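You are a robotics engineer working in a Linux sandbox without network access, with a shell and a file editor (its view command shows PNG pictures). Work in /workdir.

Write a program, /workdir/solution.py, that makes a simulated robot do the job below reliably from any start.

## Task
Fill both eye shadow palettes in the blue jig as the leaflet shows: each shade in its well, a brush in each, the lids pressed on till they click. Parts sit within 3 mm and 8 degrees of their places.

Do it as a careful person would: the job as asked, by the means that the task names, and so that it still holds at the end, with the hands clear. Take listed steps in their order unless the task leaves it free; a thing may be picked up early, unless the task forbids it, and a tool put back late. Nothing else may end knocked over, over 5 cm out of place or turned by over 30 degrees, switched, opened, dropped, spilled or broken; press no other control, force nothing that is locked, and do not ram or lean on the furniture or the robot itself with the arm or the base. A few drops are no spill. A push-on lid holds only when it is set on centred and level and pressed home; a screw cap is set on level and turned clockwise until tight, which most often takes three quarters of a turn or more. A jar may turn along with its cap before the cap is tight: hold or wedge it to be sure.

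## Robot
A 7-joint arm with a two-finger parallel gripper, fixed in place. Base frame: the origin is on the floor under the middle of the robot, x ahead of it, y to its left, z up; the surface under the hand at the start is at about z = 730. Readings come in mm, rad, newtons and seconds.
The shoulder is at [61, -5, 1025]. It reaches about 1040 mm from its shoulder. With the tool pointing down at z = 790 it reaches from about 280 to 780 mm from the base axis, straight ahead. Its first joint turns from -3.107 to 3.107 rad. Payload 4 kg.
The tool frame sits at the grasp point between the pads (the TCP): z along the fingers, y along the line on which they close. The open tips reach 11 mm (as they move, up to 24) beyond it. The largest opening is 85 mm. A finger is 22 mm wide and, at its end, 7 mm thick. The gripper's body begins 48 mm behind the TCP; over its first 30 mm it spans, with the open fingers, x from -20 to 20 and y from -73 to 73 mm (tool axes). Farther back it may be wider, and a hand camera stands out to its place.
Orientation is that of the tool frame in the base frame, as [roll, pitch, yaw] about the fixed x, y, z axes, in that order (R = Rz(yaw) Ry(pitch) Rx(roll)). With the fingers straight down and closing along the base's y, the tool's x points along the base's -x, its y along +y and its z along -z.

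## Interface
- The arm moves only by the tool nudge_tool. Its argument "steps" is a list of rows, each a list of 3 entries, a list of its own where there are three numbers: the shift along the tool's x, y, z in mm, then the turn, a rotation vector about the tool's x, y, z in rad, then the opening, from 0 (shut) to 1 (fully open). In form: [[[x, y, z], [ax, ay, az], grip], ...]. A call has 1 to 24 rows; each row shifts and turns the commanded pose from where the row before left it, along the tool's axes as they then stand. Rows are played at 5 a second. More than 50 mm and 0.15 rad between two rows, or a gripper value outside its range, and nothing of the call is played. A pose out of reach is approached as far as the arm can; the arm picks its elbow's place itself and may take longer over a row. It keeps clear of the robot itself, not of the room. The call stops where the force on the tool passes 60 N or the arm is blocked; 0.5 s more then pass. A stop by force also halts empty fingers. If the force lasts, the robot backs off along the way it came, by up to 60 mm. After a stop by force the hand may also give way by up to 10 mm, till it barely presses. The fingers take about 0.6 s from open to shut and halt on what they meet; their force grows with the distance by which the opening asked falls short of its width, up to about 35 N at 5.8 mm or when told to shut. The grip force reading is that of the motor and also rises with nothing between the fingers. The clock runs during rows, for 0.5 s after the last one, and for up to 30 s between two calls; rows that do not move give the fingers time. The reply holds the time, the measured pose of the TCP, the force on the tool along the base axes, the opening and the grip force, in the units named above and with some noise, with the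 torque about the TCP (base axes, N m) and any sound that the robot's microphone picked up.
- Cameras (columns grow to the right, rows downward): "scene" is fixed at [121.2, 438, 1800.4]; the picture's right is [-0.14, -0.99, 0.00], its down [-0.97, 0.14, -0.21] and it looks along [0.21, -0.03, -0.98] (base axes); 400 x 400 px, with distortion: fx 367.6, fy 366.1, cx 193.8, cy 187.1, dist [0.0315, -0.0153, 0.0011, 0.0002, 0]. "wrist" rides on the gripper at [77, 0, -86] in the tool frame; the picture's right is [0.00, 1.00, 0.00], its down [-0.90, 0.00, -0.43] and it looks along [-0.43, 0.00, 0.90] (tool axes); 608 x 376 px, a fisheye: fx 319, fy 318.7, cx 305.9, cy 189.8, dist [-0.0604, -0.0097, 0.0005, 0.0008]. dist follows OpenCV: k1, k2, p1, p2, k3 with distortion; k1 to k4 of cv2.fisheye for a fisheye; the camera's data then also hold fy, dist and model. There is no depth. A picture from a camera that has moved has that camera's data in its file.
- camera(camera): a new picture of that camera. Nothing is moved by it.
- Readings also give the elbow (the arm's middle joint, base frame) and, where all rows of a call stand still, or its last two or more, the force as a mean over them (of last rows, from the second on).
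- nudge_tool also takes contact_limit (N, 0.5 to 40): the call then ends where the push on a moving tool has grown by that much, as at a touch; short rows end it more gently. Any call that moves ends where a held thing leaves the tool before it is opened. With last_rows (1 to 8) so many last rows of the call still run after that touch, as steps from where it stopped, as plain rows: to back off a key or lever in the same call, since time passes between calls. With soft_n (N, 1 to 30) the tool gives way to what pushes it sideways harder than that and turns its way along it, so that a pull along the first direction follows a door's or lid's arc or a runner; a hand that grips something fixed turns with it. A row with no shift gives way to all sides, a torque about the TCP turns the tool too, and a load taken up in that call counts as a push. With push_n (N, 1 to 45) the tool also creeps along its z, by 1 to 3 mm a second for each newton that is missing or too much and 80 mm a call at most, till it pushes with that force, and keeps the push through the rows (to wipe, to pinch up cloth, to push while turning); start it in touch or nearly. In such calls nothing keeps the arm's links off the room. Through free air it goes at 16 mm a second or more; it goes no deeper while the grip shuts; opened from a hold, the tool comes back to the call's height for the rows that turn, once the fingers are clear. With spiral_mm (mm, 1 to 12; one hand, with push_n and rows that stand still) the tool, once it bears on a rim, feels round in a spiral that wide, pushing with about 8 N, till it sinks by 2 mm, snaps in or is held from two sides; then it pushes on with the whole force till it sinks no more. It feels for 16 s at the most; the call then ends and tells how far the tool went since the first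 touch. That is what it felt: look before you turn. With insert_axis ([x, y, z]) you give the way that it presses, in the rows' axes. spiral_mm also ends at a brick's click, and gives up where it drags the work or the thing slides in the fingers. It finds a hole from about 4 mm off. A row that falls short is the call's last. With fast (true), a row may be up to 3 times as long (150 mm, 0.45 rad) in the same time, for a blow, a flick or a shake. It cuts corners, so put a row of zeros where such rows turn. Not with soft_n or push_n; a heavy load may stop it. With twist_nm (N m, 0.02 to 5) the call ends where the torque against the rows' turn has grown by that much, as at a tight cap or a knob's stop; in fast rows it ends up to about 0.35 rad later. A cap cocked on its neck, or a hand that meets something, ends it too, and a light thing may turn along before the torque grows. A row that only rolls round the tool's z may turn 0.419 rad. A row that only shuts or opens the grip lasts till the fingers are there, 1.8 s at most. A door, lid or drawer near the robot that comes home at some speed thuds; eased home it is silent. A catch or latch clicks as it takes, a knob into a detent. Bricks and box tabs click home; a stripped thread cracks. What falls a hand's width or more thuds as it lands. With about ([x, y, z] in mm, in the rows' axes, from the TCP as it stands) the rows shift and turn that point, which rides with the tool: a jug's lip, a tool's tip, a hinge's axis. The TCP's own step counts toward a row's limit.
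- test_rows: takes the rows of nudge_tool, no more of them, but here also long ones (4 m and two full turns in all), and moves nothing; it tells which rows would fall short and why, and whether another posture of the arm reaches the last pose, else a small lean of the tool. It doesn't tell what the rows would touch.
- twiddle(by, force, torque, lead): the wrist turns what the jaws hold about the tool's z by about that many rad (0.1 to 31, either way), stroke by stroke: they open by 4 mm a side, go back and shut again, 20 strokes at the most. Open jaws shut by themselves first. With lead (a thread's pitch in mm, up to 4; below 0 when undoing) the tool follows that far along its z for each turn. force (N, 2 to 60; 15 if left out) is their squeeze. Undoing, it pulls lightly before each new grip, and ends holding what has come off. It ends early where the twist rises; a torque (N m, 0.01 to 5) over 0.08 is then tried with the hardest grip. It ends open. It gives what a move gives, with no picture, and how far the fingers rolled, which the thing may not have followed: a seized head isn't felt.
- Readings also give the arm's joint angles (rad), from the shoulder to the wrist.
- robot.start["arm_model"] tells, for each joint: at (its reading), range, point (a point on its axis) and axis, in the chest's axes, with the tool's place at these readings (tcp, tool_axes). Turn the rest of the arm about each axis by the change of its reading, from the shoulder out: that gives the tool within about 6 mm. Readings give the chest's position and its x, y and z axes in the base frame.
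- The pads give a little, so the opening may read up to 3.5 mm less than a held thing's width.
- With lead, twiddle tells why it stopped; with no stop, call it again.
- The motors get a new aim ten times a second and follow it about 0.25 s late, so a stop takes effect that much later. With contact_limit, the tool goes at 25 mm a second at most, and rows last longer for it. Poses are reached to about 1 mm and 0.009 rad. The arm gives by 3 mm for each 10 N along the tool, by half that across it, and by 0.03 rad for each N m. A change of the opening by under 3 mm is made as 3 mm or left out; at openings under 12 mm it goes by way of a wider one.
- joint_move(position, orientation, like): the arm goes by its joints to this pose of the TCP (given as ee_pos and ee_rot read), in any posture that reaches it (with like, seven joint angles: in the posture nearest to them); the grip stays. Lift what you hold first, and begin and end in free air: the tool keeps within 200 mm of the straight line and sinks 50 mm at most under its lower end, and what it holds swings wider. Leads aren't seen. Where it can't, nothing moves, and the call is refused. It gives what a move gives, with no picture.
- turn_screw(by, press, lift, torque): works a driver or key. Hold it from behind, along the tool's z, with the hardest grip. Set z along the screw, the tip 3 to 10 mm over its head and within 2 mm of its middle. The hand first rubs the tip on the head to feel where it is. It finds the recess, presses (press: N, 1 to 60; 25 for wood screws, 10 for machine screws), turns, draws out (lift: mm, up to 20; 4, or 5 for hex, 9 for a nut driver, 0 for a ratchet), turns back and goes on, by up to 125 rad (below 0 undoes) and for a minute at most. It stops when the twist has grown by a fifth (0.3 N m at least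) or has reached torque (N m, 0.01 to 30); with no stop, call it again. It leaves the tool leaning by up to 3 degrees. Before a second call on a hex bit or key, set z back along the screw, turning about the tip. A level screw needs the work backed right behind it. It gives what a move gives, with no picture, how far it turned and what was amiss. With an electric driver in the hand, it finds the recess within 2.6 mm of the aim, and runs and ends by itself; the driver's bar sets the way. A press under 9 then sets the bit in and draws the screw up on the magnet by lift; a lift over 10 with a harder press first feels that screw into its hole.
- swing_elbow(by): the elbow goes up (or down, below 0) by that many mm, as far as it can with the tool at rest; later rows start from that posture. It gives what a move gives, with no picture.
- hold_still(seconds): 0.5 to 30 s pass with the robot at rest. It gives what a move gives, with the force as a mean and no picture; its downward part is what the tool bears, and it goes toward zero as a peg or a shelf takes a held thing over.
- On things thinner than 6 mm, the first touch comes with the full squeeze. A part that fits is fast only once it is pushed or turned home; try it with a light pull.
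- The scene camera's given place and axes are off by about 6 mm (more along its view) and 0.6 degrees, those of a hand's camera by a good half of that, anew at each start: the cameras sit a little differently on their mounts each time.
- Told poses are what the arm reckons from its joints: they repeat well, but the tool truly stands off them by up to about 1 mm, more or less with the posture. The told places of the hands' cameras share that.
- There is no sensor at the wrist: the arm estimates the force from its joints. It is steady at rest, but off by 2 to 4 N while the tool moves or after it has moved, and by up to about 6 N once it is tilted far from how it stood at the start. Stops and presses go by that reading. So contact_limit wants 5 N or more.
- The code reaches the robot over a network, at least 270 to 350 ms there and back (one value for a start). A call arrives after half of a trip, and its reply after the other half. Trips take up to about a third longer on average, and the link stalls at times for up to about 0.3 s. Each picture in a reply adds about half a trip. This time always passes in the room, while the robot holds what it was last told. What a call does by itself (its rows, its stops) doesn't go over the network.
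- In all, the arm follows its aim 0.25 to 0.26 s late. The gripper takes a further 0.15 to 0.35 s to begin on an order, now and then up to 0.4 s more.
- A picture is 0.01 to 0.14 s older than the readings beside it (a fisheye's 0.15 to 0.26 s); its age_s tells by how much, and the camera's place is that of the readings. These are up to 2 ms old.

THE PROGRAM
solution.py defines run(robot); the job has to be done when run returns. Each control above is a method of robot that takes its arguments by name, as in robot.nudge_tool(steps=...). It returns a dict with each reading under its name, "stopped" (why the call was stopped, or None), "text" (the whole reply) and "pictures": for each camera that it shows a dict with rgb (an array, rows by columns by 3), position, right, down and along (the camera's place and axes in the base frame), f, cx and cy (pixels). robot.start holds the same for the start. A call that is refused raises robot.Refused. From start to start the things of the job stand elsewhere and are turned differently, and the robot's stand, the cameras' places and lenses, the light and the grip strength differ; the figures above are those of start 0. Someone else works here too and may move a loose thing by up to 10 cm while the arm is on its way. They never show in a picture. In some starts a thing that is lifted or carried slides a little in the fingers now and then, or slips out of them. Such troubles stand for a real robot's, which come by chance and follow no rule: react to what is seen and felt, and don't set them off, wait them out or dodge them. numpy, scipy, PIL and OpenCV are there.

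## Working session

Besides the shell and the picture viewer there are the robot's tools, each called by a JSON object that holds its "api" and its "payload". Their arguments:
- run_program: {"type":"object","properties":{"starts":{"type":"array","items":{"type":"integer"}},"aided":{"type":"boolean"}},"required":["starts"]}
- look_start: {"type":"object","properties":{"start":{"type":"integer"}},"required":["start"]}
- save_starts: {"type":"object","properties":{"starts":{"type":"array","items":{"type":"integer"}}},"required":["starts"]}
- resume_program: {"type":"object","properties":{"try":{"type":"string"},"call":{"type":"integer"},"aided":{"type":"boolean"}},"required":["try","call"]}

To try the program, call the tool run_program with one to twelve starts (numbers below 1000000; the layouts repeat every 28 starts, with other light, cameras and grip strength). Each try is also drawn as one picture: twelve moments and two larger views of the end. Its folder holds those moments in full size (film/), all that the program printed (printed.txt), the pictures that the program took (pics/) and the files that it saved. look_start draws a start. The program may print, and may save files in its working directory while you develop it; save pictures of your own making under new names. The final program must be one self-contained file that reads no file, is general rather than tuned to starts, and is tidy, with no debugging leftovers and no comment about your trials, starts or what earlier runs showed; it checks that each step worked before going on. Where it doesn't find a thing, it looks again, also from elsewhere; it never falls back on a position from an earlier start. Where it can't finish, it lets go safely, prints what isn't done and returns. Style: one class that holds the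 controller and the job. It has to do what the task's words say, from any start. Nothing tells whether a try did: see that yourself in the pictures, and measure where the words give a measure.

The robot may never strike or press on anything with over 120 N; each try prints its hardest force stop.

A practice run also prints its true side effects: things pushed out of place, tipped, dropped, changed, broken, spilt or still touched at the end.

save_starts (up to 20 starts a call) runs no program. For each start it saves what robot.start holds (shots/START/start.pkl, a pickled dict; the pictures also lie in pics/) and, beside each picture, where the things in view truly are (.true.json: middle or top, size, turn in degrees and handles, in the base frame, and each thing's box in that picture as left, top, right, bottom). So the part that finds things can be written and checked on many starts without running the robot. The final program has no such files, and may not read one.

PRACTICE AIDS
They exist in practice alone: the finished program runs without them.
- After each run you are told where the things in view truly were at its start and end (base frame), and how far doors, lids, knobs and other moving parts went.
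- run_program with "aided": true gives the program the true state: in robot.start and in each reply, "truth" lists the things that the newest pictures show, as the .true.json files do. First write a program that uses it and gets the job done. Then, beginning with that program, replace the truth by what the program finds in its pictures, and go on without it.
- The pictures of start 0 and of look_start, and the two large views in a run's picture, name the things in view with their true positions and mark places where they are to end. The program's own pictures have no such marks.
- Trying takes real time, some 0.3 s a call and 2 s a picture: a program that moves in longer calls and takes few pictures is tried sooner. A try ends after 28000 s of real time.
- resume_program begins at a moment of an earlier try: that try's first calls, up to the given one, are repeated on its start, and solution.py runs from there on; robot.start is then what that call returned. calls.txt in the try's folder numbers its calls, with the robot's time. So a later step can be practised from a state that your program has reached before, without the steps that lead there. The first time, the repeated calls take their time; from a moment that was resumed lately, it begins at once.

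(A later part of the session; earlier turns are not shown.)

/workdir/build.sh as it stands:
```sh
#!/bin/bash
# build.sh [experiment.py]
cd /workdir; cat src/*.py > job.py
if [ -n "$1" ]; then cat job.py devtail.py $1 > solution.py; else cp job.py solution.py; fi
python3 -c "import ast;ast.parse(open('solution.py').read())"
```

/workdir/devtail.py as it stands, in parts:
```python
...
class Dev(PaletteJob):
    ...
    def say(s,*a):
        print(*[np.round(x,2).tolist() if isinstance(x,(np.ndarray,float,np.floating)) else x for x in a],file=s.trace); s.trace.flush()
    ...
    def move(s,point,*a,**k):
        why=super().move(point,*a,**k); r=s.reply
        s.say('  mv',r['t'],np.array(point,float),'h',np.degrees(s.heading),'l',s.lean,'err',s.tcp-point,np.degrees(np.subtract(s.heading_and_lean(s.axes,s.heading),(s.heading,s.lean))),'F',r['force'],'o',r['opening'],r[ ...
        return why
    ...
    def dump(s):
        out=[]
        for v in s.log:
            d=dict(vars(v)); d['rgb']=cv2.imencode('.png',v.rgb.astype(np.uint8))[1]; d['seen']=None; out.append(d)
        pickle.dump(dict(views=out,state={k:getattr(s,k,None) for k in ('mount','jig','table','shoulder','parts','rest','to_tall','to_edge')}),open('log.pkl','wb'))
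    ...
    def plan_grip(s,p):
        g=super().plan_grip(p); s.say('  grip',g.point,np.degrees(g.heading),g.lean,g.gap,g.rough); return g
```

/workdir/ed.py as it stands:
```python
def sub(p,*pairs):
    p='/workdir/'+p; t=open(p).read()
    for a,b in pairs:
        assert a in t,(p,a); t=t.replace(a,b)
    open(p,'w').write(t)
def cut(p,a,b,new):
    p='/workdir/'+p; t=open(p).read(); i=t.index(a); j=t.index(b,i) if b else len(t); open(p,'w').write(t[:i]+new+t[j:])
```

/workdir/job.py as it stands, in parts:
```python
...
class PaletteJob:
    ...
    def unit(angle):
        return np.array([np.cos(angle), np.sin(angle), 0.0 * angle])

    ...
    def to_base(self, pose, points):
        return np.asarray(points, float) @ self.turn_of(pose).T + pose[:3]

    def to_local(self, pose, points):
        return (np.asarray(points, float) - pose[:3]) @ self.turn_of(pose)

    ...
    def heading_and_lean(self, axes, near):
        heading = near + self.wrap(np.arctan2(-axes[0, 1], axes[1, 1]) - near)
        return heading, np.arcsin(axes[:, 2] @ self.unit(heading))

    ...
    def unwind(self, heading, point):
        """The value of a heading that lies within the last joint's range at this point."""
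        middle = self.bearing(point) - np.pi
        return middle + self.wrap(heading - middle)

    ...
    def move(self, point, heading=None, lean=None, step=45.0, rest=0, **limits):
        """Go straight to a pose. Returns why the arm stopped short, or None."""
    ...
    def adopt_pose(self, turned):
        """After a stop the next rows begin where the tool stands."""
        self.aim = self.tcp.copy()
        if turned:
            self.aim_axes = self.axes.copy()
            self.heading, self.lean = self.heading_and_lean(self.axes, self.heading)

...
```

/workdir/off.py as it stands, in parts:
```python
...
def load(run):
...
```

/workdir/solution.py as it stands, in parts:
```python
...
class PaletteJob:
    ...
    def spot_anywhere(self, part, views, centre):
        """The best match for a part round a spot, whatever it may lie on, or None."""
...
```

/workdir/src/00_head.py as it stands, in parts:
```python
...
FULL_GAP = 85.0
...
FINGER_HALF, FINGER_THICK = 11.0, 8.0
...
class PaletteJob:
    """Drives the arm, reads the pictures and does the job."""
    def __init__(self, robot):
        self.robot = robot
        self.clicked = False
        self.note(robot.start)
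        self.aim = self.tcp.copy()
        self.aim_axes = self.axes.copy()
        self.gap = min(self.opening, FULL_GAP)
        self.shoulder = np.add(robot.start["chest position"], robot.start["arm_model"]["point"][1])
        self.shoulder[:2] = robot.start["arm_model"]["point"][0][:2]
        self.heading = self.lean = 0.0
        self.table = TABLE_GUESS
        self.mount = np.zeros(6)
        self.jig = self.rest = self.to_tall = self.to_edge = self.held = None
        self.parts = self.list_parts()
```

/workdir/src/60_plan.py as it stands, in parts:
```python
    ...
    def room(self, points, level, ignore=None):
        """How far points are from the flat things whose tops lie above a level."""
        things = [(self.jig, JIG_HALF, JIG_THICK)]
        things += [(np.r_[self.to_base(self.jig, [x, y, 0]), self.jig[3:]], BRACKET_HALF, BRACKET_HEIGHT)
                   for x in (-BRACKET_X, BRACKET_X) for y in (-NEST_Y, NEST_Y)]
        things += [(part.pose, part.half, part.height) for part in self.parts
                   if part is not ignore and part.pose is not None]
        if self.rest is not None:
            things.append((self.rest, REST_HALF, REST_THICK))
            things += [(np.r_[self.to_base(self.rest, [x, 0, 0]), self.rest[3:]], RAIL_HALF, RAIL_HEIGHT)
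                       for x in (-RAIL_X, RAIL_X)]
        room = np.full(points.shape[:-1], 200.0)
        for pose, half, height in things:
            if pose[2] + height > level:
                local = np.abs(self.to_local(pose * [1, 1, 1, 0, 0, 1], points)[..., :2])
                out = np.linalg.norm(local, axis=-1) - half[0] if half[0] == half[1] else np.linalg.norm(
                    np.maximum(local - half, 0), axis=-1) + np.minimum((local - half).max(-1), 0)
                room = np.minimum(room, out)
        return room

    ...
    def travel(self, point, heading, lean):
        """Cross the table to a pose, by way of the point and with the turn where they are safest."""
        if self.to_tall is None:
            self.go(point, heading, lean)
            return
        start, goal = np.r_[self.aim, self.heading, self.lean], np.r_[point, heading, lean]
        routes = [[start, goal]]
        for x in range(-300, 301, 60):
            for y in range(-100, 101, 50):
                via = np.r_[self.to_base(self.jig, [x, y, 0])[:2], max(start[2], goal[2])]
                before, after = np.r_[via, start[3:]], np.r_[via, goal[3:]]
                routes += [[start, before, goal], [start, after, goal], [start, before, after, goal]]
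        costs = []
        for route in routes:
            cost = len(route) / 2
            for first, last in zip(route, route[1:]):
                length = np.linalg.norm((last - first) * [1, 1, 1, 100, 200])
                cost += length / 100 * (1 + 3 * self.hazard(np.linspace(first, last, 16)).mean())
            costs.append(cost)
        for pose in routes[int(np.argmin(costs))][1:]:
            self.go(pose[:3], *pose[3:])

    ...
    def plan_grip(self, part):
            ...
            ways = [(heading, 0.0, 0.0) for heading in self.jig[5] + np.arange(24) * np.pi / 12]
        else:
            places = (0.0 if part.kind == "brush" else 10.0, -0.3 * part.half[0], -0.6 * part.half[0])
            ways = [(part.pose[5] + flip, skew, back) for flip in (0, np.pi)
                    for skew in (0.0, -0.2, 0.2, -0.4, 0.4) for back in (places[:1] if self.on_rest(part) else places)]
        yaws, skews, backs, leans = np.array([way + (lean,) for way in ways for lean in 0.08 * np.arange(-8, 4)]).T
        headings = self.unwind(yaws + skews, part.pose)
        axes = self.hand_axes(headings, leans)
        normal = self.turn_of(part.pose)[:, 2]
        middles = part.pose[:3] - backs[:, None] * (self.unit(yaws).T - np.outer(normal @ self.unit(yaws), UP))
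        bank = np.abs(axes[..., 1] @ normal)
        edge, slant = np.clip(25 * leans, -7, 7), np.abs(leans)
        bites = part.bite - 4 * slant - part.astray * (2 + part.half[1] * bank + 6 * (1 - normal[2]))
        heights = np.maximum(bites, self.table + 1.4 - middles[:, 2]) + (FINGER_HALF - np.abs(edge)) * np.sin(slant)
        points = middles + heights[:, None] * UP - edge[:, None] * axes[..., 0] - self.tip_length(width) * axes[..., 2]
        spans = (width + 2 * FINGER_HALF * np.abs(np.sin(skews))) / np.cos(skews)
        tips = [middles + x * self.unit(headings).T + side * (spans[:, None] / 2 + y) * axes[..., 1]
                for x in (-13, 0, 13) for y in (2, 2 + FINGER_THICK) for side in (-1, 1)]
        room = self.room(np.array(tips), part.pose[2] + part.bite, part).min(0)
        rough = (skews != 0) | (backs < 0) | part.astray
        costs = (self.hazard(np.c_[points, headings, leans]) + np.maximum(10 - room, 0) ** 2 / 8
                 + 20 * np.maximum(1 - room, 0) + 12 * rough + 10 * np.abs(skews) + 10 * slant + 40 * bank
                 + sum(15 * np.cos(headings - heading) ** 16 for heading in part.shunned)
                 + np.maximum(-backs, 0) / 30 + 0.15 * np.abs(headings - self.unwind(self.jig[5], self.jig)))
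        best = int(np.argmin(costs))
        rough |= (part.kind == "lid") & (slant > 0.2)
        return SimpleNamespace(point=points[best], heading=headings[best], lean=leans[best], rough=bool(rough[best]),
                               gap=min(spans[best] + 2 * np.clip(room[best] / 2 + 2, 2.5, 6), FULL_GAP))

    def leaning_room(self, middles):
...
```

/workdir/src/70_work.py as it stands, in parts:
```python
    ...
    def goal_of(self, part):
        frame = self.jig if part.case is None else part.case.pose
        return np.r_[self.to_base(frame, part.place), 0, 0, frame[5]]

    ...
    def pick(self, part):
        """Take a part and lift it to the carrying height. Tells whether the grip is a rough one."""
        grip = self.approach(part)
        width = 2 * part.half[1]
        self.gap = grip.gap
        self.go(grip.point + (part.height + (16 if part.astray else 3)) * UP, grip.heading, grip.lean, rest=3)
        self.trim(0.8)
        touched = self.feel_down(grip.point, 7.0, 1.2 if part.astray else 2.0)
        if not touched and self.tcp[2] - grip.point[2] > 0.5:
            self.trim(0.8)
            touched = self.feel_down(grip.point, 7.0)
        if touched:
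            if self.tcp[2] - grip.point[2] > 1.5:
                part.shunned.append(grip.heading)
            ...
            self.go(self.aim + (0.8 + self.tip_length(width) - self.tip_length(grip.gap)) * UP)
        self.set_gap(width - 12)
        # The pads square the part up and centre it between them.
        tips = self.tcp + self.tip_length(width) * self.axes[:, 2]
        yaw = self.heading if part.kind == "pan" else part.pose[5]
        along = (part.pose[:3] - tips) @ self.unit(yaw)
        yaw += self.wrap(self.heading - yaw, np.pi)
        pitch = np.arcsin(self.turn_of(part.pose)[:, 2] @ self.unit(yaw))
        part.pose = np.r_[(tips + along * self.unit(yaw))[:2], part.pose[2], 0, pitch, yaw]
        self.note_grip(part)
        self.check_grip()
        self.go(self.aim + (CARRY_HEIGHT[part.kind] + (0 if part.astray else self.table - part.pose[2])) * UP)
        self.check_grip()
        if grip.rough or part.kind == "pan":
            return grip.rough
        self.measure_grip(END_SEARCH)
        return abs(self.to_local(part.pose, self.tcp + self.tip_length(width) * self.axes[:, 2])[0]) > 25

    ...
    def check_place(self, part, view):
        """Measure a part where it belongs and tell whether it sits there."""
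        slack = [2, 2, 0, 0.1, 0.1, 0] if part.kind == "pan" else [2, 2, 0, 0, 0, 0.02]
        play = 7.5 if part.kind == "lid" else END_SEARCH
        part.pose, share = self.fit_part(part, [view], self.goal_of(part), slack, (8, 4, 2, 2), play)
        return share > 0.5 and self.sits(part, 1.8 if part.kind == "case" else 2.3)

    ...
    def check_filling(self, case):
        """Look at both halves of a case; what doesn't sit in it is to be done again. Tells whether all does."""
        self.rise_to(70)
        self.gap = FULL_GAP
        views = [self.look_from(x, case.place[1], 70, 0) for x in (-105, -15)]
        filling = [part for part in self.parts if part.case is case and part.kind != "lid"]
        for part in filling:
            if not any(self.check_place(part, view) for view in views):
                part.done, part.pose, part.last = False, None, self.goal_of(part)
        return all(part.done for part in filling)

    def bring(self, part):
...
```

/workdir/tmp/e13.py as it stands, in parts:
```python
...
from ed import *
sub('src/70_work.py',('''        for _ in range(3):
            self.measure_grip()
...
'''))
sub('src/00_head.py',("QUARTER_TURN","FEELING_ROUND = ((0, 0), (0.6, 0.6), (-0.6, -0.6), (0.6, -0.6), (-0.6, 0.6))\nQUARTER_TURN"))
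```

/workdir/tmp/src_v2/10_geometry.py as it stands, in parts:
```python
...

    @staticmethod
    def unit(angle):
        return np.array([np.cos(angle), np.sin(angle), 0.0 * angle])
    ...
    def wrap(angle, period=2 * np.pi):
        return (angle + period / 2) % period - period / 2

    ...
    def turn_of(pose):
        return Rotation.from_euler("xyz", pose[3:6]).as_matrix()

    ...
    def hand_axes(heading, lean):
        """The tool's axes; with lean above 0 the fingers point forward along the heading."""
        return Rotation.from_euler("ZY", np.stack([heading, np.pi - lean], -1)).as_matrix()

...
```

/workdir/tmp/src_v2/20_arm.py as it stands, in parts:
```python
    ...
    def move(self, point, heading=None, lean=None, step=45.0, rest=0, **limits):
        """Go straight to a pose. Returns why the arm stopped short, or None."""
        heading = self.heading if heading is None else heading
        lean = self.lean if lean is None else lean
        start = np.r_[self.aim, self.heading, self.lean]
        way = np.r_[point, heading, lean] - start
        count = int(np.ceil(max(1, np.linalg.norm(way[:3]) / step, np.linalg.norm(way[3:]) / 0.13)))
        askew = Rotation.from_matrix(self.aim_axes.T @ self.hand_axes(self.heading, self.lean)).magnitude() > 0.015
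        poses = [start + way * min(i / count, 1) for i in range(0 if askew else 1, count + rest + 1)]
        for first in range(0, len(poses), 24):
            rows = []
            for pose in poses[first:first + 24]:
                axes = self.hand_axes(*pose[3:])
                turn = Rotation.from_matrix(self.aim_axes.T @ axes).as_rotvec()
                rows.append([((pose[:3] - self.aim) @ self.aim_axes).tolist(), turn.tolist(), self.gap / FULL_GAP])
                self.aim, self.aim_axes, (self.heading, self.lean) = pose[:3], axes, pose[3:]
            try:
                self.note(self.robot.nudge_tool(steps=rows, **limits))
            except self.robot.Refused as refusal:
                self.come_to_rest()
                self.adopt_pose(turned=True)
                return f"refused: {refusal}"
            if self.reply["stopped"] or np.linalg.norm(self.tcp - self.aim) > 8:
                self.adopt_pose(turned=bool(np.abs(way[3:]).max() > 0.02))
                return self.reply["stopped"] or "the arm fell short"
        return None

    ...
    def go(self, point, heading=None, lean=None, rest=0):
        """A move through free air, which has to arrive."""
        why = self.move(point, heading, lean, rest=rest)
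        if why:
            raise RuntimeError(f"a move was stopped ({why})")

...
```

```bash
cd /workdir && python3 - <<'E'
from ed import *
sub('src/70_work.py',
("""        for part in filling:
            if not any(self.check_place(part, view) for view in views):
                part.done, part.pose, part.last = False, None, self.goal_of(part)
        return all(part.done for part in filling)
""","""        amiss = [part for part in filling if not any(self.check_place(part, view) for view in views)]
        # With nothing in its place, the case itself has left its nest.
        for part in amiss + [case] * (len(amiss) == len(filling)):
            part.done, part.pose, part.last = False, None, self.goal_of(part)
        return not amiss
"""))
E
cat > exp12.py <<'E'
class Drop(Dev):
    def carry(s,pose):
        p=s.held.part
        if s.left.get(p.name,0)>0 and np.linalg.norm(pose[:2]-s.goal_of(p)[:2])<1:
            s.left[p.name]-=1
            r=s.rng; g=s.to_local(s.jig,pose[:3])
            xy=[r.uniform(-90,30),g[1]+r.uniform(-30,35)] if r.random()<.7 else [r.normal(0,6),g[1]+r.normal(0,5)]
            at=np.r_[s.to_base(s.jig,xy+[0]),0,0,pose[5]+r.normal(0,.12)]
            way=s.unit(s.jig[5]+r.choice([0,0,-1.57]))
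            at[:3]-=35*way
            super().carry(at)
            s.gap=s.opening+8
            s.move(s.aim+90*way)
            s.say('NOTE DROP',np.round(xy).tolist()); p.tries=1
            raise RuntimeError('test drop')
        super().carry(pose)
    def look_for(s,p,c):
        r=super().look_for(p,c)
        if p.pose is not None: s.say('NOTE jig',s.to_local(s.jig,p.pose[:3]).round().astype(int).tolist(),'%.2f'%s.dbg[0].max() if p.kind=='lid' else '')
        return r
    def set_up(s): return True
def run(robot):
    name,k=('028_start52',129) if abs(robot.start['t']-1499.3)<30 else ('028_start21',138)
    d=pickle.load(open(f'/workdir/runs/{name}/log.pkl','rb'))
    st=dict(pickle.load(open('/workdir/shots/0/start.pkl','rb'))); st.update(robot.start)
    class R:
        start=st
        def __getattr__(s,k): return getattr(robot,k)
    s=Drop(R()); s.rng=np.random.default_rng(SEED)
    for a,v in d['state'].items():
        if a!='parts': setattr(s,a,v)
    s.heading=s.unwind(s.heading_and_lean(s.axes,0)[0],s.tcp); s.adopt_pose(True)
    for p in s.parts:
        p.pose=d['views'][k]['poses'][p.name]; p.done=p.kind!='lid'
    del d
    s.left={p.name:5 for p in s.parts if p.kind=='lid'}
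    import builtins; pr=builtins.print
    globals()['print']=lambda *a,**k: pr(*a,**k) if k or not str(a[0]).startswith('The ') else None
    try: s.run()
    finally: s.dump()
SEED=1
E
./build.sh exp12.py
```

```text
(no output)
```

{"api": "resume_program", "payload": {"try": "028_start21", "call": 853, "aided": true}}

```text
start 21: the program ran to its end; ended at 3292 s after 822 calls; force stops 0; side effects: none; picture: runs/029_start21/film.png
truly, at the start (base frame, mm): white palette case middle [251.0, 480.0, 735.0], turned -41.0 degrees; cream eye shadow middle [537.0, 178.0, 734.0], turned -161.0 degrees; gold eye shadow middle [643.0, 488.0, 734.0], turned 2.0 degrees; orange eye shadow middle [740.0, 71.0, 734.0], turned 145.0 degrees; pink eye shadow middle [652.0, 279.0, 734.0], turned 156.0 degrees; red eye shadow middle [608.0, 181.0, 734.0], turned -137.0 degrees; brown eye shadow middle [761.0, 419.0, 734.0], turned -93.0 degrees; double-ended brush middle [411.0, 296.0, 743.0], turned -53.0 degrees; black palette case middle [313.0, 550.0, 735.0], turned 128.0 degrees; grey eye shadow middle [537.0, 252.0, 734.0], turned -110.0 degrees; green eye shadow middle [664.0, 205.0, 734.0], turned -143.0 degrees; teal eye shadow middle [754.0, 265.0, 734.0], turned -90.0 degrees; blue eye shadow middle [470.0, 180.0, 734.0], turned -135.0 degrees; purple eye shadow middle [572.0, 567.0, 734.0], turned -8.0 degrees; black eye shadow middle [718.0, 225.0, 734.0], turned 141.0 degrees; double-ended brush middle [443.0, 321.0, 743.0], turned -53.0 degrees
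truly, at the end (base frame, mm): white palette case middle [485.0, 407.0, 741.0], turned -45.0 degrees; cream eye shadow middle [439.0, 467.0, 746.0], turned -163.0 degrees; gold eye shadow middle [460.0, 445.0, 746.0], turned -61.0 degrees; orange eye shadow middle [481.0, 424.0, 746.0], turned -126.0 degrees; pink eye shadow middle [502.0, 403.0, 746.0], turned 150.0 degrees; red eye shadow middle [523.0, 381.0, 746.0], turned -38.0 degrees; brown eye shadow middle [545.0, 360.0, 746.0], turned -13.0 degrees; double-ended brush middle [538.0, 460.0, 746.0], turned -45.0 degrees; black palette case middle [548.0, 471.0, 741.0], turned -45.0 degrees; grey eye shadow middle [502.0, 530.0, 746.0], turned -100.0 degrees; green eye shadow middle [523.0, 510.0, 746.0], turned -135.0 degrees; teal eye shadow middle [544.0, 488.0, 746.0], turned -123.0 degrees; blue eye shadow middle [565.0, 467.0, 746.0], turned -134.0 degrees; purple eye shadow middle [587.0, 446.0, 746.0], turned -143.0 degrees; black eye shadow middle [608.0, 425.0, 746.0], turned 145.0 degrees; double-ended brush middle [475.0, 396.0, 746.0], turned -45.0 degrees
Not done: lid of the white case.
```

```bash
cd /workdir; ./st.py -a 029_start21 | sed -e 's/ m[0-9]*([^)]*)//g' -e 's/!FAIL test drop//' -e 's/\[[0-9]*,[0-9]*,7[0-9]*,/[/g' | cut -c1-200
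```

```text
== 029_start21
lid blackC   l-0.40R !FAIL it is not in the fingers
lid blackC   !look_for 3 [0,0,-48] !jig [-242,106,0] 0.84 l-0.48R T8.2
lid blackC   !DROP [24.0,25.0] 
lid blackC   !look_for 13 [18,2,-49] astray !jig [31,27,16] 0.77 l0.00R T5.2
lid blackC   !DROP [9.0,42.0] 
lid blackC   !look_for 20 [11,-1,-45] astray !jig [-10,40,17] 0.66 !look_for 23 [13,-1,-45] astray !jig [-10,40,17] 0.80 l0.00R T13.0
lid blackC   !DROP [0.0,51.0] 
lid blackC   !look_for 30 [-13,-4,-49] astray !jig [-11,50,17] 0.58 !look_for 33 [-12,-4,-50] astray !jig [-11,50,18] 0.69 l0.00R T11.1
lid blackC   !DROP [-36.0,24.0] 
lid blackC   !look_for 40 [19,0,-52] astray !jig [-30,25,14] 0.78 !look_for 43 [18,0,-52] astray !jig [-30,25,14] 0.74 l0.00R !FAIL a move was stopped (the arm fell short) T2.0
lid blackC   !DROP [-59.0,64.0] 
lid blackC   !look_for 51 [-16,-4,-45] astray !jig [-63,66,12] 0.74 !look_for 54 [-15,-3,-45] astray !jig [-63,66,11] 0.84 l0.00R T14.2
lid blackC   l58(0.1,-1.4,0.0 t0,1 s1.00) T7.2 T8.3 T5.2 b64(0.8,-0.4,0.0 t0,0 s0.96) T6.8 !click True
lid whiteC   l66(1.3,1.5,0.0 t0,0 s0.92) !DROP [-16.0,-55.0] 
lid whiteC   !look_for 69 [13,-1,-50] astray !jig [-18,-55,16] 0.66 !look_for 72 [13,-1,-50] astray !jig [-18,-55,16] 0.70 l0.00R T7.8
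lid whiteC   l76(-3.3,-3.9,0.0 t-4,0 s1.00) l76(-2.4,-2.8,0.0 t5,0 s1.00) l76(-2.5,-2.8,0.0 t-6,0 s1.00) l76(-2.1,-1.9,0.0 t3,-1 s1.00) l76(-1.0,-1.7,0.0 t-5,-0 s1.00) l76(2.0,-0.3,0.0 t-5,1 s1.00) l7
cream        !look_for 77 [-6,0,315] astray !jig [-75,-44,14] l0.00R T5.8 !FAIL it is not in the fingers
cream        !look_for 80 [-6,-1,315] astray !jig [-75,-43,14] l0.00R T5.2 !FAIL it is not in the fingers
cream        !look_for 83 [-6,0,315] astray !jig [-74,-41,13] l0.00R T7.1 !FAIL it is not in the fingers
cream        !look_for 86 [-5,-1,315] astray !jig [-75,-39,13] l0.00R T4.3 !FAIL it is not in the fingers
cream        !look_for 89 [0,-1,-45] astray !jig [-75,-35,12]
gold         !look_for 92 [0,-1,-45] astray !jig [-46,-35,12]
orange       !look_for 95 [0,-1,-45] astray !jig [-15,-35,12]
brush whiteC !look_for 98 [0,0,-45] astray !jig [0,-59,13]
lid whiteC   l102(0.8,1.4,0.0 t-1,-0 s1.00) l102(0.3,1.9,0.0 t-0,0 s1.00) l102(0.3,1.9,0.0 t-0,0 s1.00) l102(0.4,1.7,0.0 t-0,-0 s1.00) l102(0.2,2.0,0.0 t-0,1 s1.00) l102(0.6,1.7,0.0 t0,0 s1.00) l102(0
lid whiteC   !look_for 105 [-9,-4,-39] astray !jig [-80,-26,13] 0.75 !look_for 108 [-10,-4,-39] astray !jig [-80,-26,13] 0.85 l0.00R T5.4 !FAIL it is not in the fingers
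lid whiteC   !look_for 111 [-9,-4,-46] astray !jig [-79,-23,13] 0.87 l0.00R T12.5
lid whiteC   l115(-1.5,0.6,0.0 t0,0 s1.00)
orange       !look_for 116 [0,0,-45] !jig [-22,-111,0] T4.0 b121(-0.1,-0.1,0.0 t-0,1 s1.00)
lid whiteC   !DROP [3.0,-35.0] 
lid whiteC   !look_for 126 [-14,3,-42] astray !jig [37,-34,15] 0.83 l0.00R T5.7 !FAIL it is not in the fingers
lid whiteC   !look_for 129 [-11,2,-42] astray !jig [36,-27,14] 0.88 l0.00R T7.3 !FAIL it is not in the fingers
lid whiteC   !look_for 132 [-10,2,-41] astray !jig [35,-26,14] 0.87 l0.00R T7.6 !FAIL it is not in the fingers
lid whiteC   !look_for 135 [-15,1,-41] astray !jig [35,-22,15] 0.86 l0.00R T10.0 !FAIL it is not in the fingers
lid whiteC   !look_for 138 [-16,1,-46] astray !jig [35,-17,14] 0.86 l0.00R T3.6 T-6.6 !FAIL a move was stopped (stopped in row 1: the held thing left t
lid whiteC   !look_for 141 [-12,1,-48] astray !jig [37,-23,14] 0.74 l0.00R T6.7 !FAIL it is not in the fingers
lid whiteC   !look_for 144 [-16,0,-47] astray !jig [37,-17,14] 0.77 l0.00R T3.6 T-5.1 !FAIL a move was stopped (stopped in row 1: the held thing left t
lid whiteC   !look_for 147 [-13,1,-49] astray !jig [37,-22,14] 0.74 l0.00R T6.1 !FAIL it is not in the fingers
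lid whiteC   !look_for 150 [-14,1,-42] astray !jig [36,-21,14] 0.86 l0.00R T-14.9 !FAIL a move was stopped (stopped in row 1: the held thing left t
```

```bash
cd /workdir && grep -B7 -A6 "FAIL a move was stopped (the arm fell" runs/029_start21/trace.txt | cut -c1-250; grep -n "heading_and_lean\|hand_axes" src/*.py devtail.py | cut -c1-170
```

```text
NOTE jig [-30, 25, 14] 0.74
  grip [478.2, 522.64, 756.0] -209.5 0.0 81.11 True
  mv 2112.9 [488.64, 516.73, 806.0] h -209.5 l 0.0 err [0.16, -0.63, 0.2] [-0.41, 0.11] F [1.0, -0.5, -1.7] o 84.8 0.0 q [0.92, 1.09, 0.14, 0.82, -0.14, 1.24, -1.33]  
  mv 2114.6 [478.2, 522.64, 783.0] h -209.5 l 0.0 err [0.1, -0.14, 0.7] [-0.18, 0.11] F [0.8, -0.3, -1.4] o 80.7 0.0 q [0.94, 1.11, 0.14, 0.85, -0.14, 1.18, -1.35]  
  mv 2120.1 [478.2, 522.64, 756.0] h -209.5 l 0.0 err [-0.2, 0.06, 0.4] [0.28, -0.29] F [-1.4, -0.2, 0.1] o 80.7 0.1 q [0.95, 1.15, 0.14, 0.86, -0.14, 1.14, -1.34]  
  mv 2121.8 [478.2, 522.64, 756.0] h -209.5 l 0.0 err [4.3, 7.76, 7.0] [0.29, -0.63] F [6.7, 10.6, 2.1] o 56.4 42.9 q [0.95, 1.14, 0.14, 0.85, -0.14, 1.13, -1.34] the arm fell short 
  mv 2123.0 [482.5, 530.4, 797.0] h -209.5 l 0.0 err [-4.0, -8.0, -7.0] [0.28, -0.29] F [0.8, -0.7, -1.5] o 56.4 43.1 q [0.95, 1.1, 0.14, 0.84, -0.13, 1.2, -1.34] the arm fell short 
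FAIL a move was stopped (the arm fell short)
  mv 2125.4 [478.5, 522.4, 795.64] h -209.5 l 0.0 err [-0.2, -0.2, 0.06] [0.28, -0.29] F [1.8, -0.8, -1.8] o 56.4 42.8 q [0.95, 1.1, 0.14, 0.84, -0.13, 1.21, -1.34]  
  mv 2131.0 [334.93, 407.38, 790.93] h -44.93 l 0.11 err [0.27, 0.22, 0.47] [-0.1, -0.08] F [1.3, -0.6, -2.6] o 56.4 42.5 q [0.74, 0.82, -0.49, 1.64, 0.61, 0.88, 0.83]  
  mv 2132.1 [334.93, 407.38, 776.93] h -44.93 l 0.11 err [-0.33, 0.02, -0.03] [-0.1, -0.02] F [0.4, -1.6, -2.3] o 56.4 42.5 q [0.76, 0.85, -0.48, 1.64, 0.63, 0.85, 0.81]  
  mv 2138.1 [334.93, 407.38, 748.93] h -44.93 l 0.11 err [0.77, -0.38, 1.97] [0.03, -0.19] F [1.3, -0.5, 0.5] o 56.4 43.3 q [0.76, 0.89, -0.45, 1.66, 0.65, 0.8, 0.79] stopped in row 24: the force on the tool changed by as much as was ask 
  mv 2139.5 [335.7, 407.0, 750.9] h -44.93 l 0.11 err [0.3, -0.3, 0.0] [0.02, 0.15] F [2.0, -1.0, 0.1] o 64.0 0.2 q [0.77, 0.89, -0.45, 1.66, 0.66, 0.8, 0.79]  
  mv 2140.7 [335.7, 407.0, 800.9] h -44.93 l 0.11 err [-0.2, -0.7, 0.1] [0.03, 0.04] F [-1.0, -0.6, -1.8] o 64.0 0.0 q [0.74, 0.8, -0.5, 1.63, 0.6, 0.9, 0.84]  
src/10_geometry.py:22:    def hand_axes(heading, lean):
src/10_geometry.py:26:    def heading_and_lean(self, axes, near):
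src/10_geometry.py:45:        return np.linalg.norm(point - WRIST_BACK * self.hand_axes(heading, lean)[..., 2] - self.shoulder, axis=-1)
src/20_arm.py:18:        askew = Rotation.from_matrix(self.aim_axes.T @ self.hand_axes(self.heading, self.lean)).magnitude() > 0.015
src/20_arm.py:23:                axes = self.hand_axes(*pose[3:])
src/20_arm.py:43:            self.heading, self.lean = self.heading_and_lean(self.axes, self.heading)
src/20_arm.py:55:        turn = Rotation.from_matrix(self.hand_axes(heading, 0.0)).as_euler("xyz")
src/20_arm.py:92:            self.go(pivot - self.hand_axes(self.heading, angle) @ offset, lean=angle)
src/60_plan.py:42:        spots = points[:, None] + np.einsum("nij,bj->nbi", self.hand_axes(headings, leans), balls[:, :3])
src/60_plan.py:89:        axes = self.hand_axes(headings, leans)
src/60_plan.py:119:                cost += self.hazard(np.c_[middles - back * self.hand_axes(row, leans)[..., 2], row, leans])
src/70_work.py:26:        heading, lean = self.heading_and_lean(self.turn_of(pose) @ self.held.turn.T, 0.0)
src/70_work.py:28:        point = pose[:3] - self.hand_axes(heading, lean) @ self.held.offset
src/70_work.py:157:        point = spot + 2 * self.unit(heading) + 4.5 * UP - self.tip_length(width) * self.hand_axes(heading, first)[:, 2]
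devtail.py:21:        s.say('  mv',r['t'],np.array(point,float),'h',np.degrees(s.heading),'l',s.lean,'err',s.tcp-point,np.degrees(np.subtract(s.heading_and_lean(s.axes,s.
```

```bash
cd /workdir && cp -r src tmp/src_v3 && python3 - <<'E'
from ed import *
cut('src/10_geometry.py','    def hand_axes(heading, lean):','    @staticmethod\n    def tip_length',
'''    def hand_axes(heading, lean, bank=0.0):
        """The tool's axes. With lean above 0 the fingers point forward; with bank above 0 the left one is higher."""
        angles = np.stack(np.broadcast_arrays(heading, -lean, bank), -1)
        return Rotation.from_euler("ZYX", angles).as_matrix() * [-1, 1, -1]

    def hand_angles(self, axes, near=0.0):
        """The heading, lean and bank of the tool's axes."""
        heading, dip, bank = Rotation.from_matrix(axes * [-1, 1, -1]).as_euler("ZYX")
        return near + self.wrap(heading - near), -dip, bank

''')
sub('src/00_head.py',("self.heading = self.lean = 0.0","self.heading = self.lean = self.bank = 0.0"))
sub('src/20_arm.py',
('''Go straight to a pose. Returns why the arm stopped short, or None."""''','''Go straight to a pose, with the gap and bank last set. Returns why the arm stopped short, or None."""'''),
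("""        start = np.r_[self.aim, self.heading, self.lean]
        way = np.r_[point, heading, lean] - start
""","""        start = np.r_[self.aim, self.heading, self.lean, self.hand_angles(self.aim_axes)[2]]
        way = np.r_[point, heading, lean, self.bank] - start
"""),
("self.aim_axes.T @ self.hand_axes(self.heading, self.lean)).magnitude()","self.aim_axes.T @ self.hand_axes(*start[3:])).magnitude()"),
("= pose[:3], axes, pose[3:]","= pose[:3], axes, pose[3:5]"),
("self.heading, self.lean = self.heading_and_lean(self.axes, self.heading)","self.heading, self.lean, _ = self.hand_angles(self.axes, self.heading)"))
sub('src/70_work.py',
("heading, lean = self.heading_and_lean(self.turn_of(pose) @ self.held.turn.T, 0.0)","heading, lean, _ = self.hand_angles(self.turn_of(pose) @ self.held.turn.T)"),
("        self.gap = grip.gap\n        self.go(grip.point +","        self.gap, self.bank = grip.gap, grip.bank\n        self.go(grip.point +"),
("""        part.pose = np.r_[(tips + along * self.unit(yaw))[:2], part.pose[2], 0, pitch, yaw]
""","""        roll = self.bank * np.cos(self.heading - yaw)
        part.pose = np.r_[(tips + along * self.unit(yaw))[:2], part.pose[2], roll, pitch, yaw]
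"""),
("""        # With nothing in its place, the case itself has left its nest.
        for part in amiss + [case] * (len(amiss) == len(filling)):
""","""        # With much amiss, the case itself may have left its nest.
        for part in amiss + [case] * (len(amiss) > 3):
"""))
sub('src/60_plan.py',
("""            if pose[2] + height > level:
                local = np.abs(self.to_local(pose * [1, 1, 1, 0, 0, 1], points)[..., :2])
                out = np.linalg.norm(local, axis=-1) - half[0] if half[0] == half[1] else np.linalg.norm(
                    np.maximum(local - half, 0), axis=-1) + np.minimum((local - half).max(-1), 0)
                room = np.minimum(room, out)
""","""            local = np.abs(self.to_local(pose * [1, 1, 1, 0, 0, 1], points)[..., :2])
            out = np.linalg.norm(local, axis=-1) - half[0] if half[0] == half[1] else np.linalg.norm(
                np.maximum(local - half, 0), axis=-1) + np.minimum((local - half).max(-1), 0)
            room = np.where(pose[2] + height > level, np.minimum(room, out), room)
"""),
("""where they are safest.\"\"\"
""","""where they are safest.\"\"\"
        self.bank = 0.0
"""),
("""        axes = self.hand_axes(headings, leans)
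        normal = self.turn_of(part.pose)[:, 2]
""","""        normal = self.turn_of(part.pose)[:, 2]
        # The hand banks as a lid does and takes it no deeper than usual, to keep off the case that it may lie on.
        lid = part.kind == "lid"
        banks = -lid * np.arcsin(normal @ self.unit(headings + np.pi / 2))
        axes = self.hand_axes(headings, leans, banks)
"""),
("""        bank = np.abs(axes[..., 1] @ normal)
""","""        tilt = np.abs(axes[..., 1] @ normal)
"""),
("part.astray * (2 + part.half[1] * bank + 6 * (1 - normal[2]))","(part.astray and not lid) * (2 + part.half[1] * tilt + 6 * (1 - normal[2]))"),
("""        tips = [middles + x * self.unit(headings).T + side * (spans[:, None] / 2 + y) * axes[..., 1]
                for x in (-13, 0, 13) for y in (2, 2 + FINGER_THICK) for side in (-1, 1)]
        room = self.room(np.array(tips), part.pose[2] + part.bite, part).min(0)
""","""        tips = np.array([middles + x * self.unit(headings).T + side * (spans[:, None] / 2 + y) * axes[..., 1]
                         for x in (-13, 0, 13) for y in (2, 2 + FINGER_THICK) for side in (-1, 1)])
        room = self.room(tips, tips[..., 2] + part.bite, part).min(0)
"""),
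("+ 40 * bank","+ 40 * tilt"),
('rough |= (part.kind == "lid") & (slant > 0.2)','rough |= lid & (slant > 0.2)'),
("""        return SimpleNamespace(point=points[best], heading=headings[best], lean=leans[best], rough=bool(rough[best]),
                               gap=min(spans[best] + 2 * np.clip(room[best] / 2 + 2, 2.5, 6), FULL_GAP))
""","""        gap = min(spans[best] + 2 * np.clip(room[best] / 2 + 2, 2.5, 6), FULL_GAP)
        return SimpleNamespace(point=points[best], heading=headings[best], lean=leans[best], bank=banks[best],
                               gap=gap, rough=bool(rough[best]))
"""))
sub('src/60_plan.py',("banks = -lid * np.arcsin(","banks = lid * -np.arcsin("))
sub('devtail.py',("s.heading_and_lean(s.axes,s.heading)","s.hand_angles(s.axes,s.heading)[:2]"),("g.lean,g.gap,g.rough)","g.lean,g.gap,g.bank,g.rough)"))
sub('exp12.py',("s.heading_and_lean(s.axes,0)","s.hand_angles(s.axes,0)"))
E
./build.sh; awk 'length>120' solution.py; cat > tmp/t37.py <<'E'
import sys; sys.path.insert(0,'/workdir'); sys.path.insert(0,'/workdir/tmp')
from off import *
import final_v1
s,V=load('028_start52'); s.rest[2]=s.table
print(np.abs(s.hand_axes(1.,.3)-final_v1.PaletteJob.hand_axes(1.,.3)).max(), s.hand_angles(s.hand_axes(1.,-1.1,.3)), s.hand_axes(0.,0.,.3)[:,1], s.hand_axes(np.ones(4),np.zeros(4)).shape)
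# filled case found?
for r,ks in (('028_start52',(133,164,104)),('028_start21',(147,79))):
    s,V=load(r)
    for k in ks:
        for p in s.parts: p.pose=None if V[k].poses[p.name] is None else V[k].poses[p.name].copy()
        for p in s.parts[:2]:
            keep=p.pose; p.pose=None; q=s.spot_anywhere(p,V[k:k+3],s.goal_of(p)); p.pose=keep
            print(r,k,p.name,None if q is None else np.r_[s.to_local(s.jig,q[:3]),np.degrees(q[3:5]),np.degrees(s.wrap(q[5]-s.jig[5]))].round(1),flush=True)
E
python3 tmp/t37.py; ./build.sh exp12.py
```

```text
1.1102230246251565e-16 (np.float64(1.0), np.float64(-1.1), np.float64(0.29999999999999966)) [0.   0.96 0.3 ] (4, 3, 3)
028_start52 133 black case [ 0.2 44.8  5.4 -0.4 -0.  -0. ]
028_start52 133 white case [ -0.5 -44.2   6.1  -0.6  -0.1   0.1]
028_start52 164 black case [ 0.1 43.6  6.6 -2.2  1.   0.4]
028_start52 164 white case [ -0.1 -44.6   6.2  -0.2   0.   -0. ]
028_start52 104 black case [ 0.3 44.8  5.8  0.1 -0.1 -0.1]
028_start52 104 white case [  0.3 -44.8   6.6  -0.4   0.    0.2]
028_start21 147 black case [-0.4 45.2  5.6 -0.1 -0.1 -0. ]
028_start21 147 white case [  0.2 -45.4   6.1  -0.3   0.1  -0. ]
028_start21 79 black case [ 0.  44.7  6.6 -0.8 -0.1 -0. ]
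028_start21 79 white case [  0.5 -45.3   6.1  -0.2  -0.1  -0. ]
```

{"api": "resume_program", "payload": {"try": "028_start21", "call": 853, "aided": true}}

```text
start 21: the program ran to its end; ended at 2892 s after 649 calls; force stops 0; side effects: none; picture: runs/030_start21/film.png
truly, at the start (base frame, mm): white palette case middle [251.0, 480.0, 735.0], turned -41.0 degrees; cream eye shadow middle [537.0, 178.0, 734.0], turned -161.0 degrees; gold eye shadow middle [643.0, 488.0, 734.0], turned 2.0 degrees; orange eye shadow middle [740.0, 71.0, 734.0], turned 145.0 degrees; pink eye shadow middle [652.0, 279.0, 734.0], turned 156.0 degrees; red eye shadow middle [608.0, 181.0, 734.0], turned -137.0 degrees; brown eye shadow middle [761.0, 419.0, 734.0], turned -93.0 degrees; double-ended brush middle [411.0, 296.0, 743.0], turned -53.0 degrees; black palette case middle [313.0, 550.0, 735.0], turned 128.0 degrees; grey eye shadow middle [537.0, 252.0, 734.0], turned -110.0 degrees; green eye shadow middle [664.0, 205.0, 734.0], turned -143.0 degrees; teal eye shadow middle [754.0, 265.0, 734.0], turned -90.0 degrees; blue eye shadow middle [470.0, 180.0, 734.0], turned -135.0 degrees; purple eye shadow middle [572.0, 567.0, 734.0], turned -8.0 degrees; black eye shadow middle [718.0, 225.0, 734.0], turned 141.0 degrees; double-ended brush middle [443.0, 321.0, 743.0], turned -53.0 degrees
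truly, at the end (base frame, mm): white palette case middle [485.0, 407.0, 741.0], turned -45.0 degrees; cream eye shadow middle [438.0, 466.0, 746.0], turned -161.0 degrees; gold eye shadow middle [459.0, 445.0, 746.0], turned -72.0 degrees; orange eye shadow middle [481.0, 424.0, 746.0], turned 145.0 degrees; pink eye shadow middle [502.0, 403.0, 746.0], turned 156.0 degrees; red eye shadow middle [523.0, 381.0, 746.0], turned -34.0 degrees; brown eye shadow middle [544.0, 360.0, 746.0], turned -17.0 degrees; double-ended brush middle [537.0, 460.0, 746.0], turned -45.0 degrees; black palette case middle [548.0, 470.0, 741.0], turned -45.0 degrees; grey eye shadow middle [501.0, 529.0, 746.0], turned -109.0 degrees; green eye shadow middle [523.0, 509.0, 746.0], turned -134.0 degrees; teal eye shadow middle [544.0, 487.0, 746.0], turned -122.0 degrees; blue eye shadow middle [565.0, 466.0, 746.0], turned -135.0 degrees; purple eye shadow middle [586.0, 445.0, 746.0], turned -146.0 degrees; black eye shadow middle [607.0, 423.0, 746.0], turned 143.0 degrees; double-ended brush middle [475.0, 396.0, 746.0], turned -45.0 degrees
Not done: lid of the black case.
```

```bash
cd /workdir && cat > lid.sh <<'E'
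./st.py -a $@ | sed -E -e 's/ [ml][0-9]+\([^)]*\)//g' -e 's/!FAIL test drop//' -e 's/\[[0-9]+,[0-9]+,7[0-9]+,/[/g' -e 's/!look_for/L/g' -e 's/astray !jig//g' | cut -c1-170
E
chmod +x lid.sh; ./lid.sh 030_start21
```

```text
== 030_start21
lid blackC   l-0.40R T11.8 !FAIL it is not in the fingers
lid blackC   L 3 [0,0,-53] !jig [-245,101,0] 0.85 l-0.64R T8.1
lid blackC   !DROP [24.0,25.0] 
lid blackC   L 13 [13,0,-51]  [10,25,17] 0.72 L 16 [13,1,-51]  [9,25,17] 0.80 l0.00R T9.9
lid blackC   !DROP [9.0,42.0] 
lid blackC   L 23 [14,0,-46]  [-1,40,16] 0.71 L 26 [13,0,-46]  [0,40,15] 0.81 l0.00R T10.0
lid blackC   !DROP [0.0,51.0] 
lid blackC   L 33 [4,0,-50]  [-4,49,17] 0.62 L 36 [4,0,-50]  [-5,48,16] 0.72 l0.00R T9.9
lid blackC   !DROP [-36.0,24.0] 
lid blackC   L 43 [5,-2,-48]  [-36,38,17] 0.79 L 46 [12,-2,-48]  [-36,39,17] 0.82 l0.00R T9.8
lid blackC   !DROP [-59.0,64.0] 
lid blackC   L 53 [-23,-2,-42]  [-36,68,13] 0.83 l0.00R !FAIL a move was stopped (the arm fell short)
lid blackC   !FAIL a move was stopped (the arm fell short)
lid blackC   L 56 [-20,-2,-42]  [-36,68,12] 0.77 l0.00R !FAIL a move was stopped (the arm fell short)
lid blackC   !FAIL a move was stopped (the arm fell short)
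lid blackC   !FAIL a move was stopped (the arm fell short)
lid blackC   L 60 [-20,-2,-42]  [-36,69,13] 0.85 l0.00R !FAIL a move was stopped (the arm fell short)
lid blackC   !FAIL a move was stopped (the arm fell short)
lid blackC   L 63 [-20,-2,-42]  [-36,68,13] 0.78 l0.00R !FAIL a move was stopped (the arm fell short)
lid blackC   !FAIL a move was stopped (the arm fell short)
lid whiteC   !FAIL a move was stopped (the arm fell short)
lid whiteC   L 66 [0,0,-47] !jig [-279,30,0] 0.86 !DROP [-16.0,-55.0] 
lid whiteC   L 73 [16,0,-48]  [0,-60,16] 0.57 l0.00R T9.6
lid whiteC   !DROP [-71.0,-12.0] 
lid whiteC   L 80 [-9,-1,-42]  [-34,-13,16] 0.78 l0.24R !FAIL it is not in the fingers
lid whiteC   L 83 [-14,-1,-44]  [-37,-18,14] 0.81 l0.00R T9.1
lid whiteC   !DROP [3.0,-35.0] 
lid whiteC   L 90 [-10,-1,-40]  [1,-35,16] 0.73 L 93 [-9,0,-40]  [0,-35,16] 0.82 l0.00R T7.9
lid whiteC   !DROP [-27.0,-45.0] 
lid whiteC   L 100 [-3,-3,-45]  [-12,-45,14] 0.55 l0.00R T7.7
lid whiteC   !DROP [-4.0,-46.0] 
lid whiteC   L 107 [5,2,-50]  [50,-45,16] 0.76 l0.00R T9.5
lid whiteC   T4.6 b115(0.3,0.0,0.0 t0,0 s0.95) T6.8 !click True
```

```bash
cd /workdir && ls && wc -l src/* && cat build.sh && cat src/00_head.py
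```

```text
__pycache__
build.sh
dev.py
devtail.py
dr.py
ed.py
exp1.py
exp10.py
exp11.py
exp12.py
exp2.py
exp3.py
exp4.py
exp5.py
exp6.py
exp7.py
exp8.py
exp9.py
geo.py
job.py
lid.sh
off.py
pics
runs
shots
solution.py
src
st.py
start0
tmp
tr.sh
  106 src/00_head.py
   55 src/10_geometry.py
  101 src/20_arm.py
  241 src/30_camera.py
   69 src/40_jig.py
  343 src/50_parts.py
  139 src/60_plan.py
  332 src/70_work.py
 1386 total
#!/bin/bash
# build.sh [experiment.py]
cd /workdir; cat src/*.py > job.py
if [ -n "$1" ]; then cat job.py devtail.py $1 > solution.py; else cp job.py solution.py; fi
python3 -c "import ast;ast.parse(open('solution.py').read())"
"""Fill two eye shadow palettes in the blue jig and press their lids on.

Lengths are in mm and angles in rad, in the base frame. A thing's pose is [x, y, z, roll, pitch, yaw]
of the middle of its underside, with its own x along its length. The hand's heading is the way that
its camera looks; the fingers close across it.
"""
from types import SimpleNamespace

import cv2
import numpy as np
from scipy import ndimage
from scipy.spatial.transform import Rotation

UP = np.array([0.0, 0.0, 1.0])
HALF_TURN = np.array([0.0, 0.0, 0.0, 0.0, 0.0, np.pi])

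# The robot; for keeping clear, its hand is a set of balls (x, y, z, radius) in the tool's frame.
FULL_GAP = 85.0
CAMERA_AT = np.array([77.0, 0.0, -86.0])
WRIST_BACK = 310.0
ARM_SPAN = 712.0
TABLE_GUESS = 730.0
FINGER_HALF, FINGER_THICK = 11.0, 8.0
HAND_BALLS = np.array([(0, 0, 15, 20), (0, 45, -45, 25), (0, -45, -45, 25), (0, 0, -120, 42), (0, 0, -220, 50),
                       (80, 0, -100, 35)], float)

# The jig; its x runs to the right and its y away from the label.
JIG_HALF = (115.0, 87.0)
JIG_THICK = 6.0
SCREW_AT = (108.0, 80.0)
SCREW_RADIUS = 3.8
NEST_Y = 45.0
BRACKET_X, BRACKET_HALF, BRACKET_HEIGHT = 88.0, (14.0, 34.0), 12.0

# A case; the wells lie toward its +y and the brush slot toward its -y.
CASE_HALF = (96.0, 28.0)
LEDGE, DECK, DECK_INSET = 6.0, 10.0, 2.6
WELL_PITCH, WELL_Y, WELL_RADIUS, WELL_FLOOR = 30.0, 9.3, 14.4, 6.0
SLOT_HALF, SLOT_Y, SLOT_FLOOR = (67.0, 5.6), -15.1, 6.5

# The other parts.
PAN_RADIUS, PAN_HEIGHT, POWDER_RADIUS = 13.0, 8.0, 12.0
BRUSH_HALF, HANDLE_END, FERRULE_END, BRUSH_REST = (64.5, 3.8), 41.6, 51.5, 9.2
LID_HEIGHT, SKIRT_HEIGHT = 11.0, 8.3

# The brush rest, with some margin: a base with two rails across it.
REST_HALF, REST_THICK = (52.0, 32.0), 5.0
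RAIL_X, RAIL_HALF, RAIL_HEIGHT = 35.0, (5.0, 32.0), 14.0

# How the parts are handled: heights of their undersides, and how far each sinks into its place.
CARRY_HEIGHT = {"case": 34.0, "pan": 28.0, "brush": 30.0, "lid": 34.0}
LEAD_IN = {"case": 5.0, "pan": 4.0, "lid": 4.0}
MOST_LEAN, MOST_TRIES = 0.8, 10

# A long part's sides match anywhere along it, and so do wells a pitch apart: its ends are sought this far off.
END_SEARCH = 90.0

# An outline that matches a picture by less than this share tells nothing.
LEAST_SHARE = 0.38

# The offsets at which a part is offered to its place, till it goes in.
FEELING_ROUND = ((0, 0), (0.6, 0.6), (-0.6, -0.6), (0.6, -0.6), (-0.6, 0.6))

# The hand's lean before and after it gives a pan a quarter turn.
QUARTER_TURN = (0.4, -1.15)

# What the leaflet shows: each case's nest and its shades from left to right.
LEAFLET = {
    "black": (NEST_Y, ("grey", "green", "teal", "blue", "purple", "black")),
    "white": (-NEST_Y, ("cream", "gold", "orange", "pink", "red", "brown")),
}

# Red, green and blue as multiples of the table's.
SHADES = {
    "grey": (0.79, 0.81, 0.84), "green": (0.51, 1.0, 0.5), "teal": (0.36, 1.1, 1.09),
    "blue": (0.39, 0.61, 1.2), "purple": (0.83, 0.5, 1.09), "black": (0.39, 0.38, 0.38),
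    "cream": (1.6, 1.56, 1.36), "gold": (1.41, 1.14, 0.5), "orange": (1.53, 0.85, 0.35),
    "pink": (1.6, 1.0, 1.16), "red": (1.22, 0.38, 0.35), "brown": (0.7, 0.49, 0.36),
}
HANDLE_COLOUR = (1.3, 0.95, 0.82)

# Weights of red, green and blue that bring a kind of edge out.
BLUE = np.array([-1.0, 0.0, 1.0])
LIGHT = np.array([0.45, 0.9, 0.15])
GOLD = np.array([0.7, 0.3, -1.0])
SALMON = np.array([1.4, -0.8, -0.6])


class PaletteJob:
    """Drives the arm, reads the pictures and does the job."""

    def __init__(self, robot):
        self.robot = robot
        self.clicked = False
        self.note(robot.start)
        self.aim = self.tcp.copy()
        self.aim_axes = self.axes.copy()
        self.gap = min(self.opening, FULL_GAP)
        self.shoulder = np.add(robot.start["chest position"], robot.start["arm_model"]["point"][1])
        self.shoulder[:2] = robot.start["arm_model"]["point"][0][:2]
        self.heading = self.lean = self.bank = 0.0
        self.table = TABLE_GUESS
        self.mount = np.zeros(6)
        self.jig = self.rest = self.to_tall = self.to_edge = self.held = None
        self.parts = self.list_parts()
```

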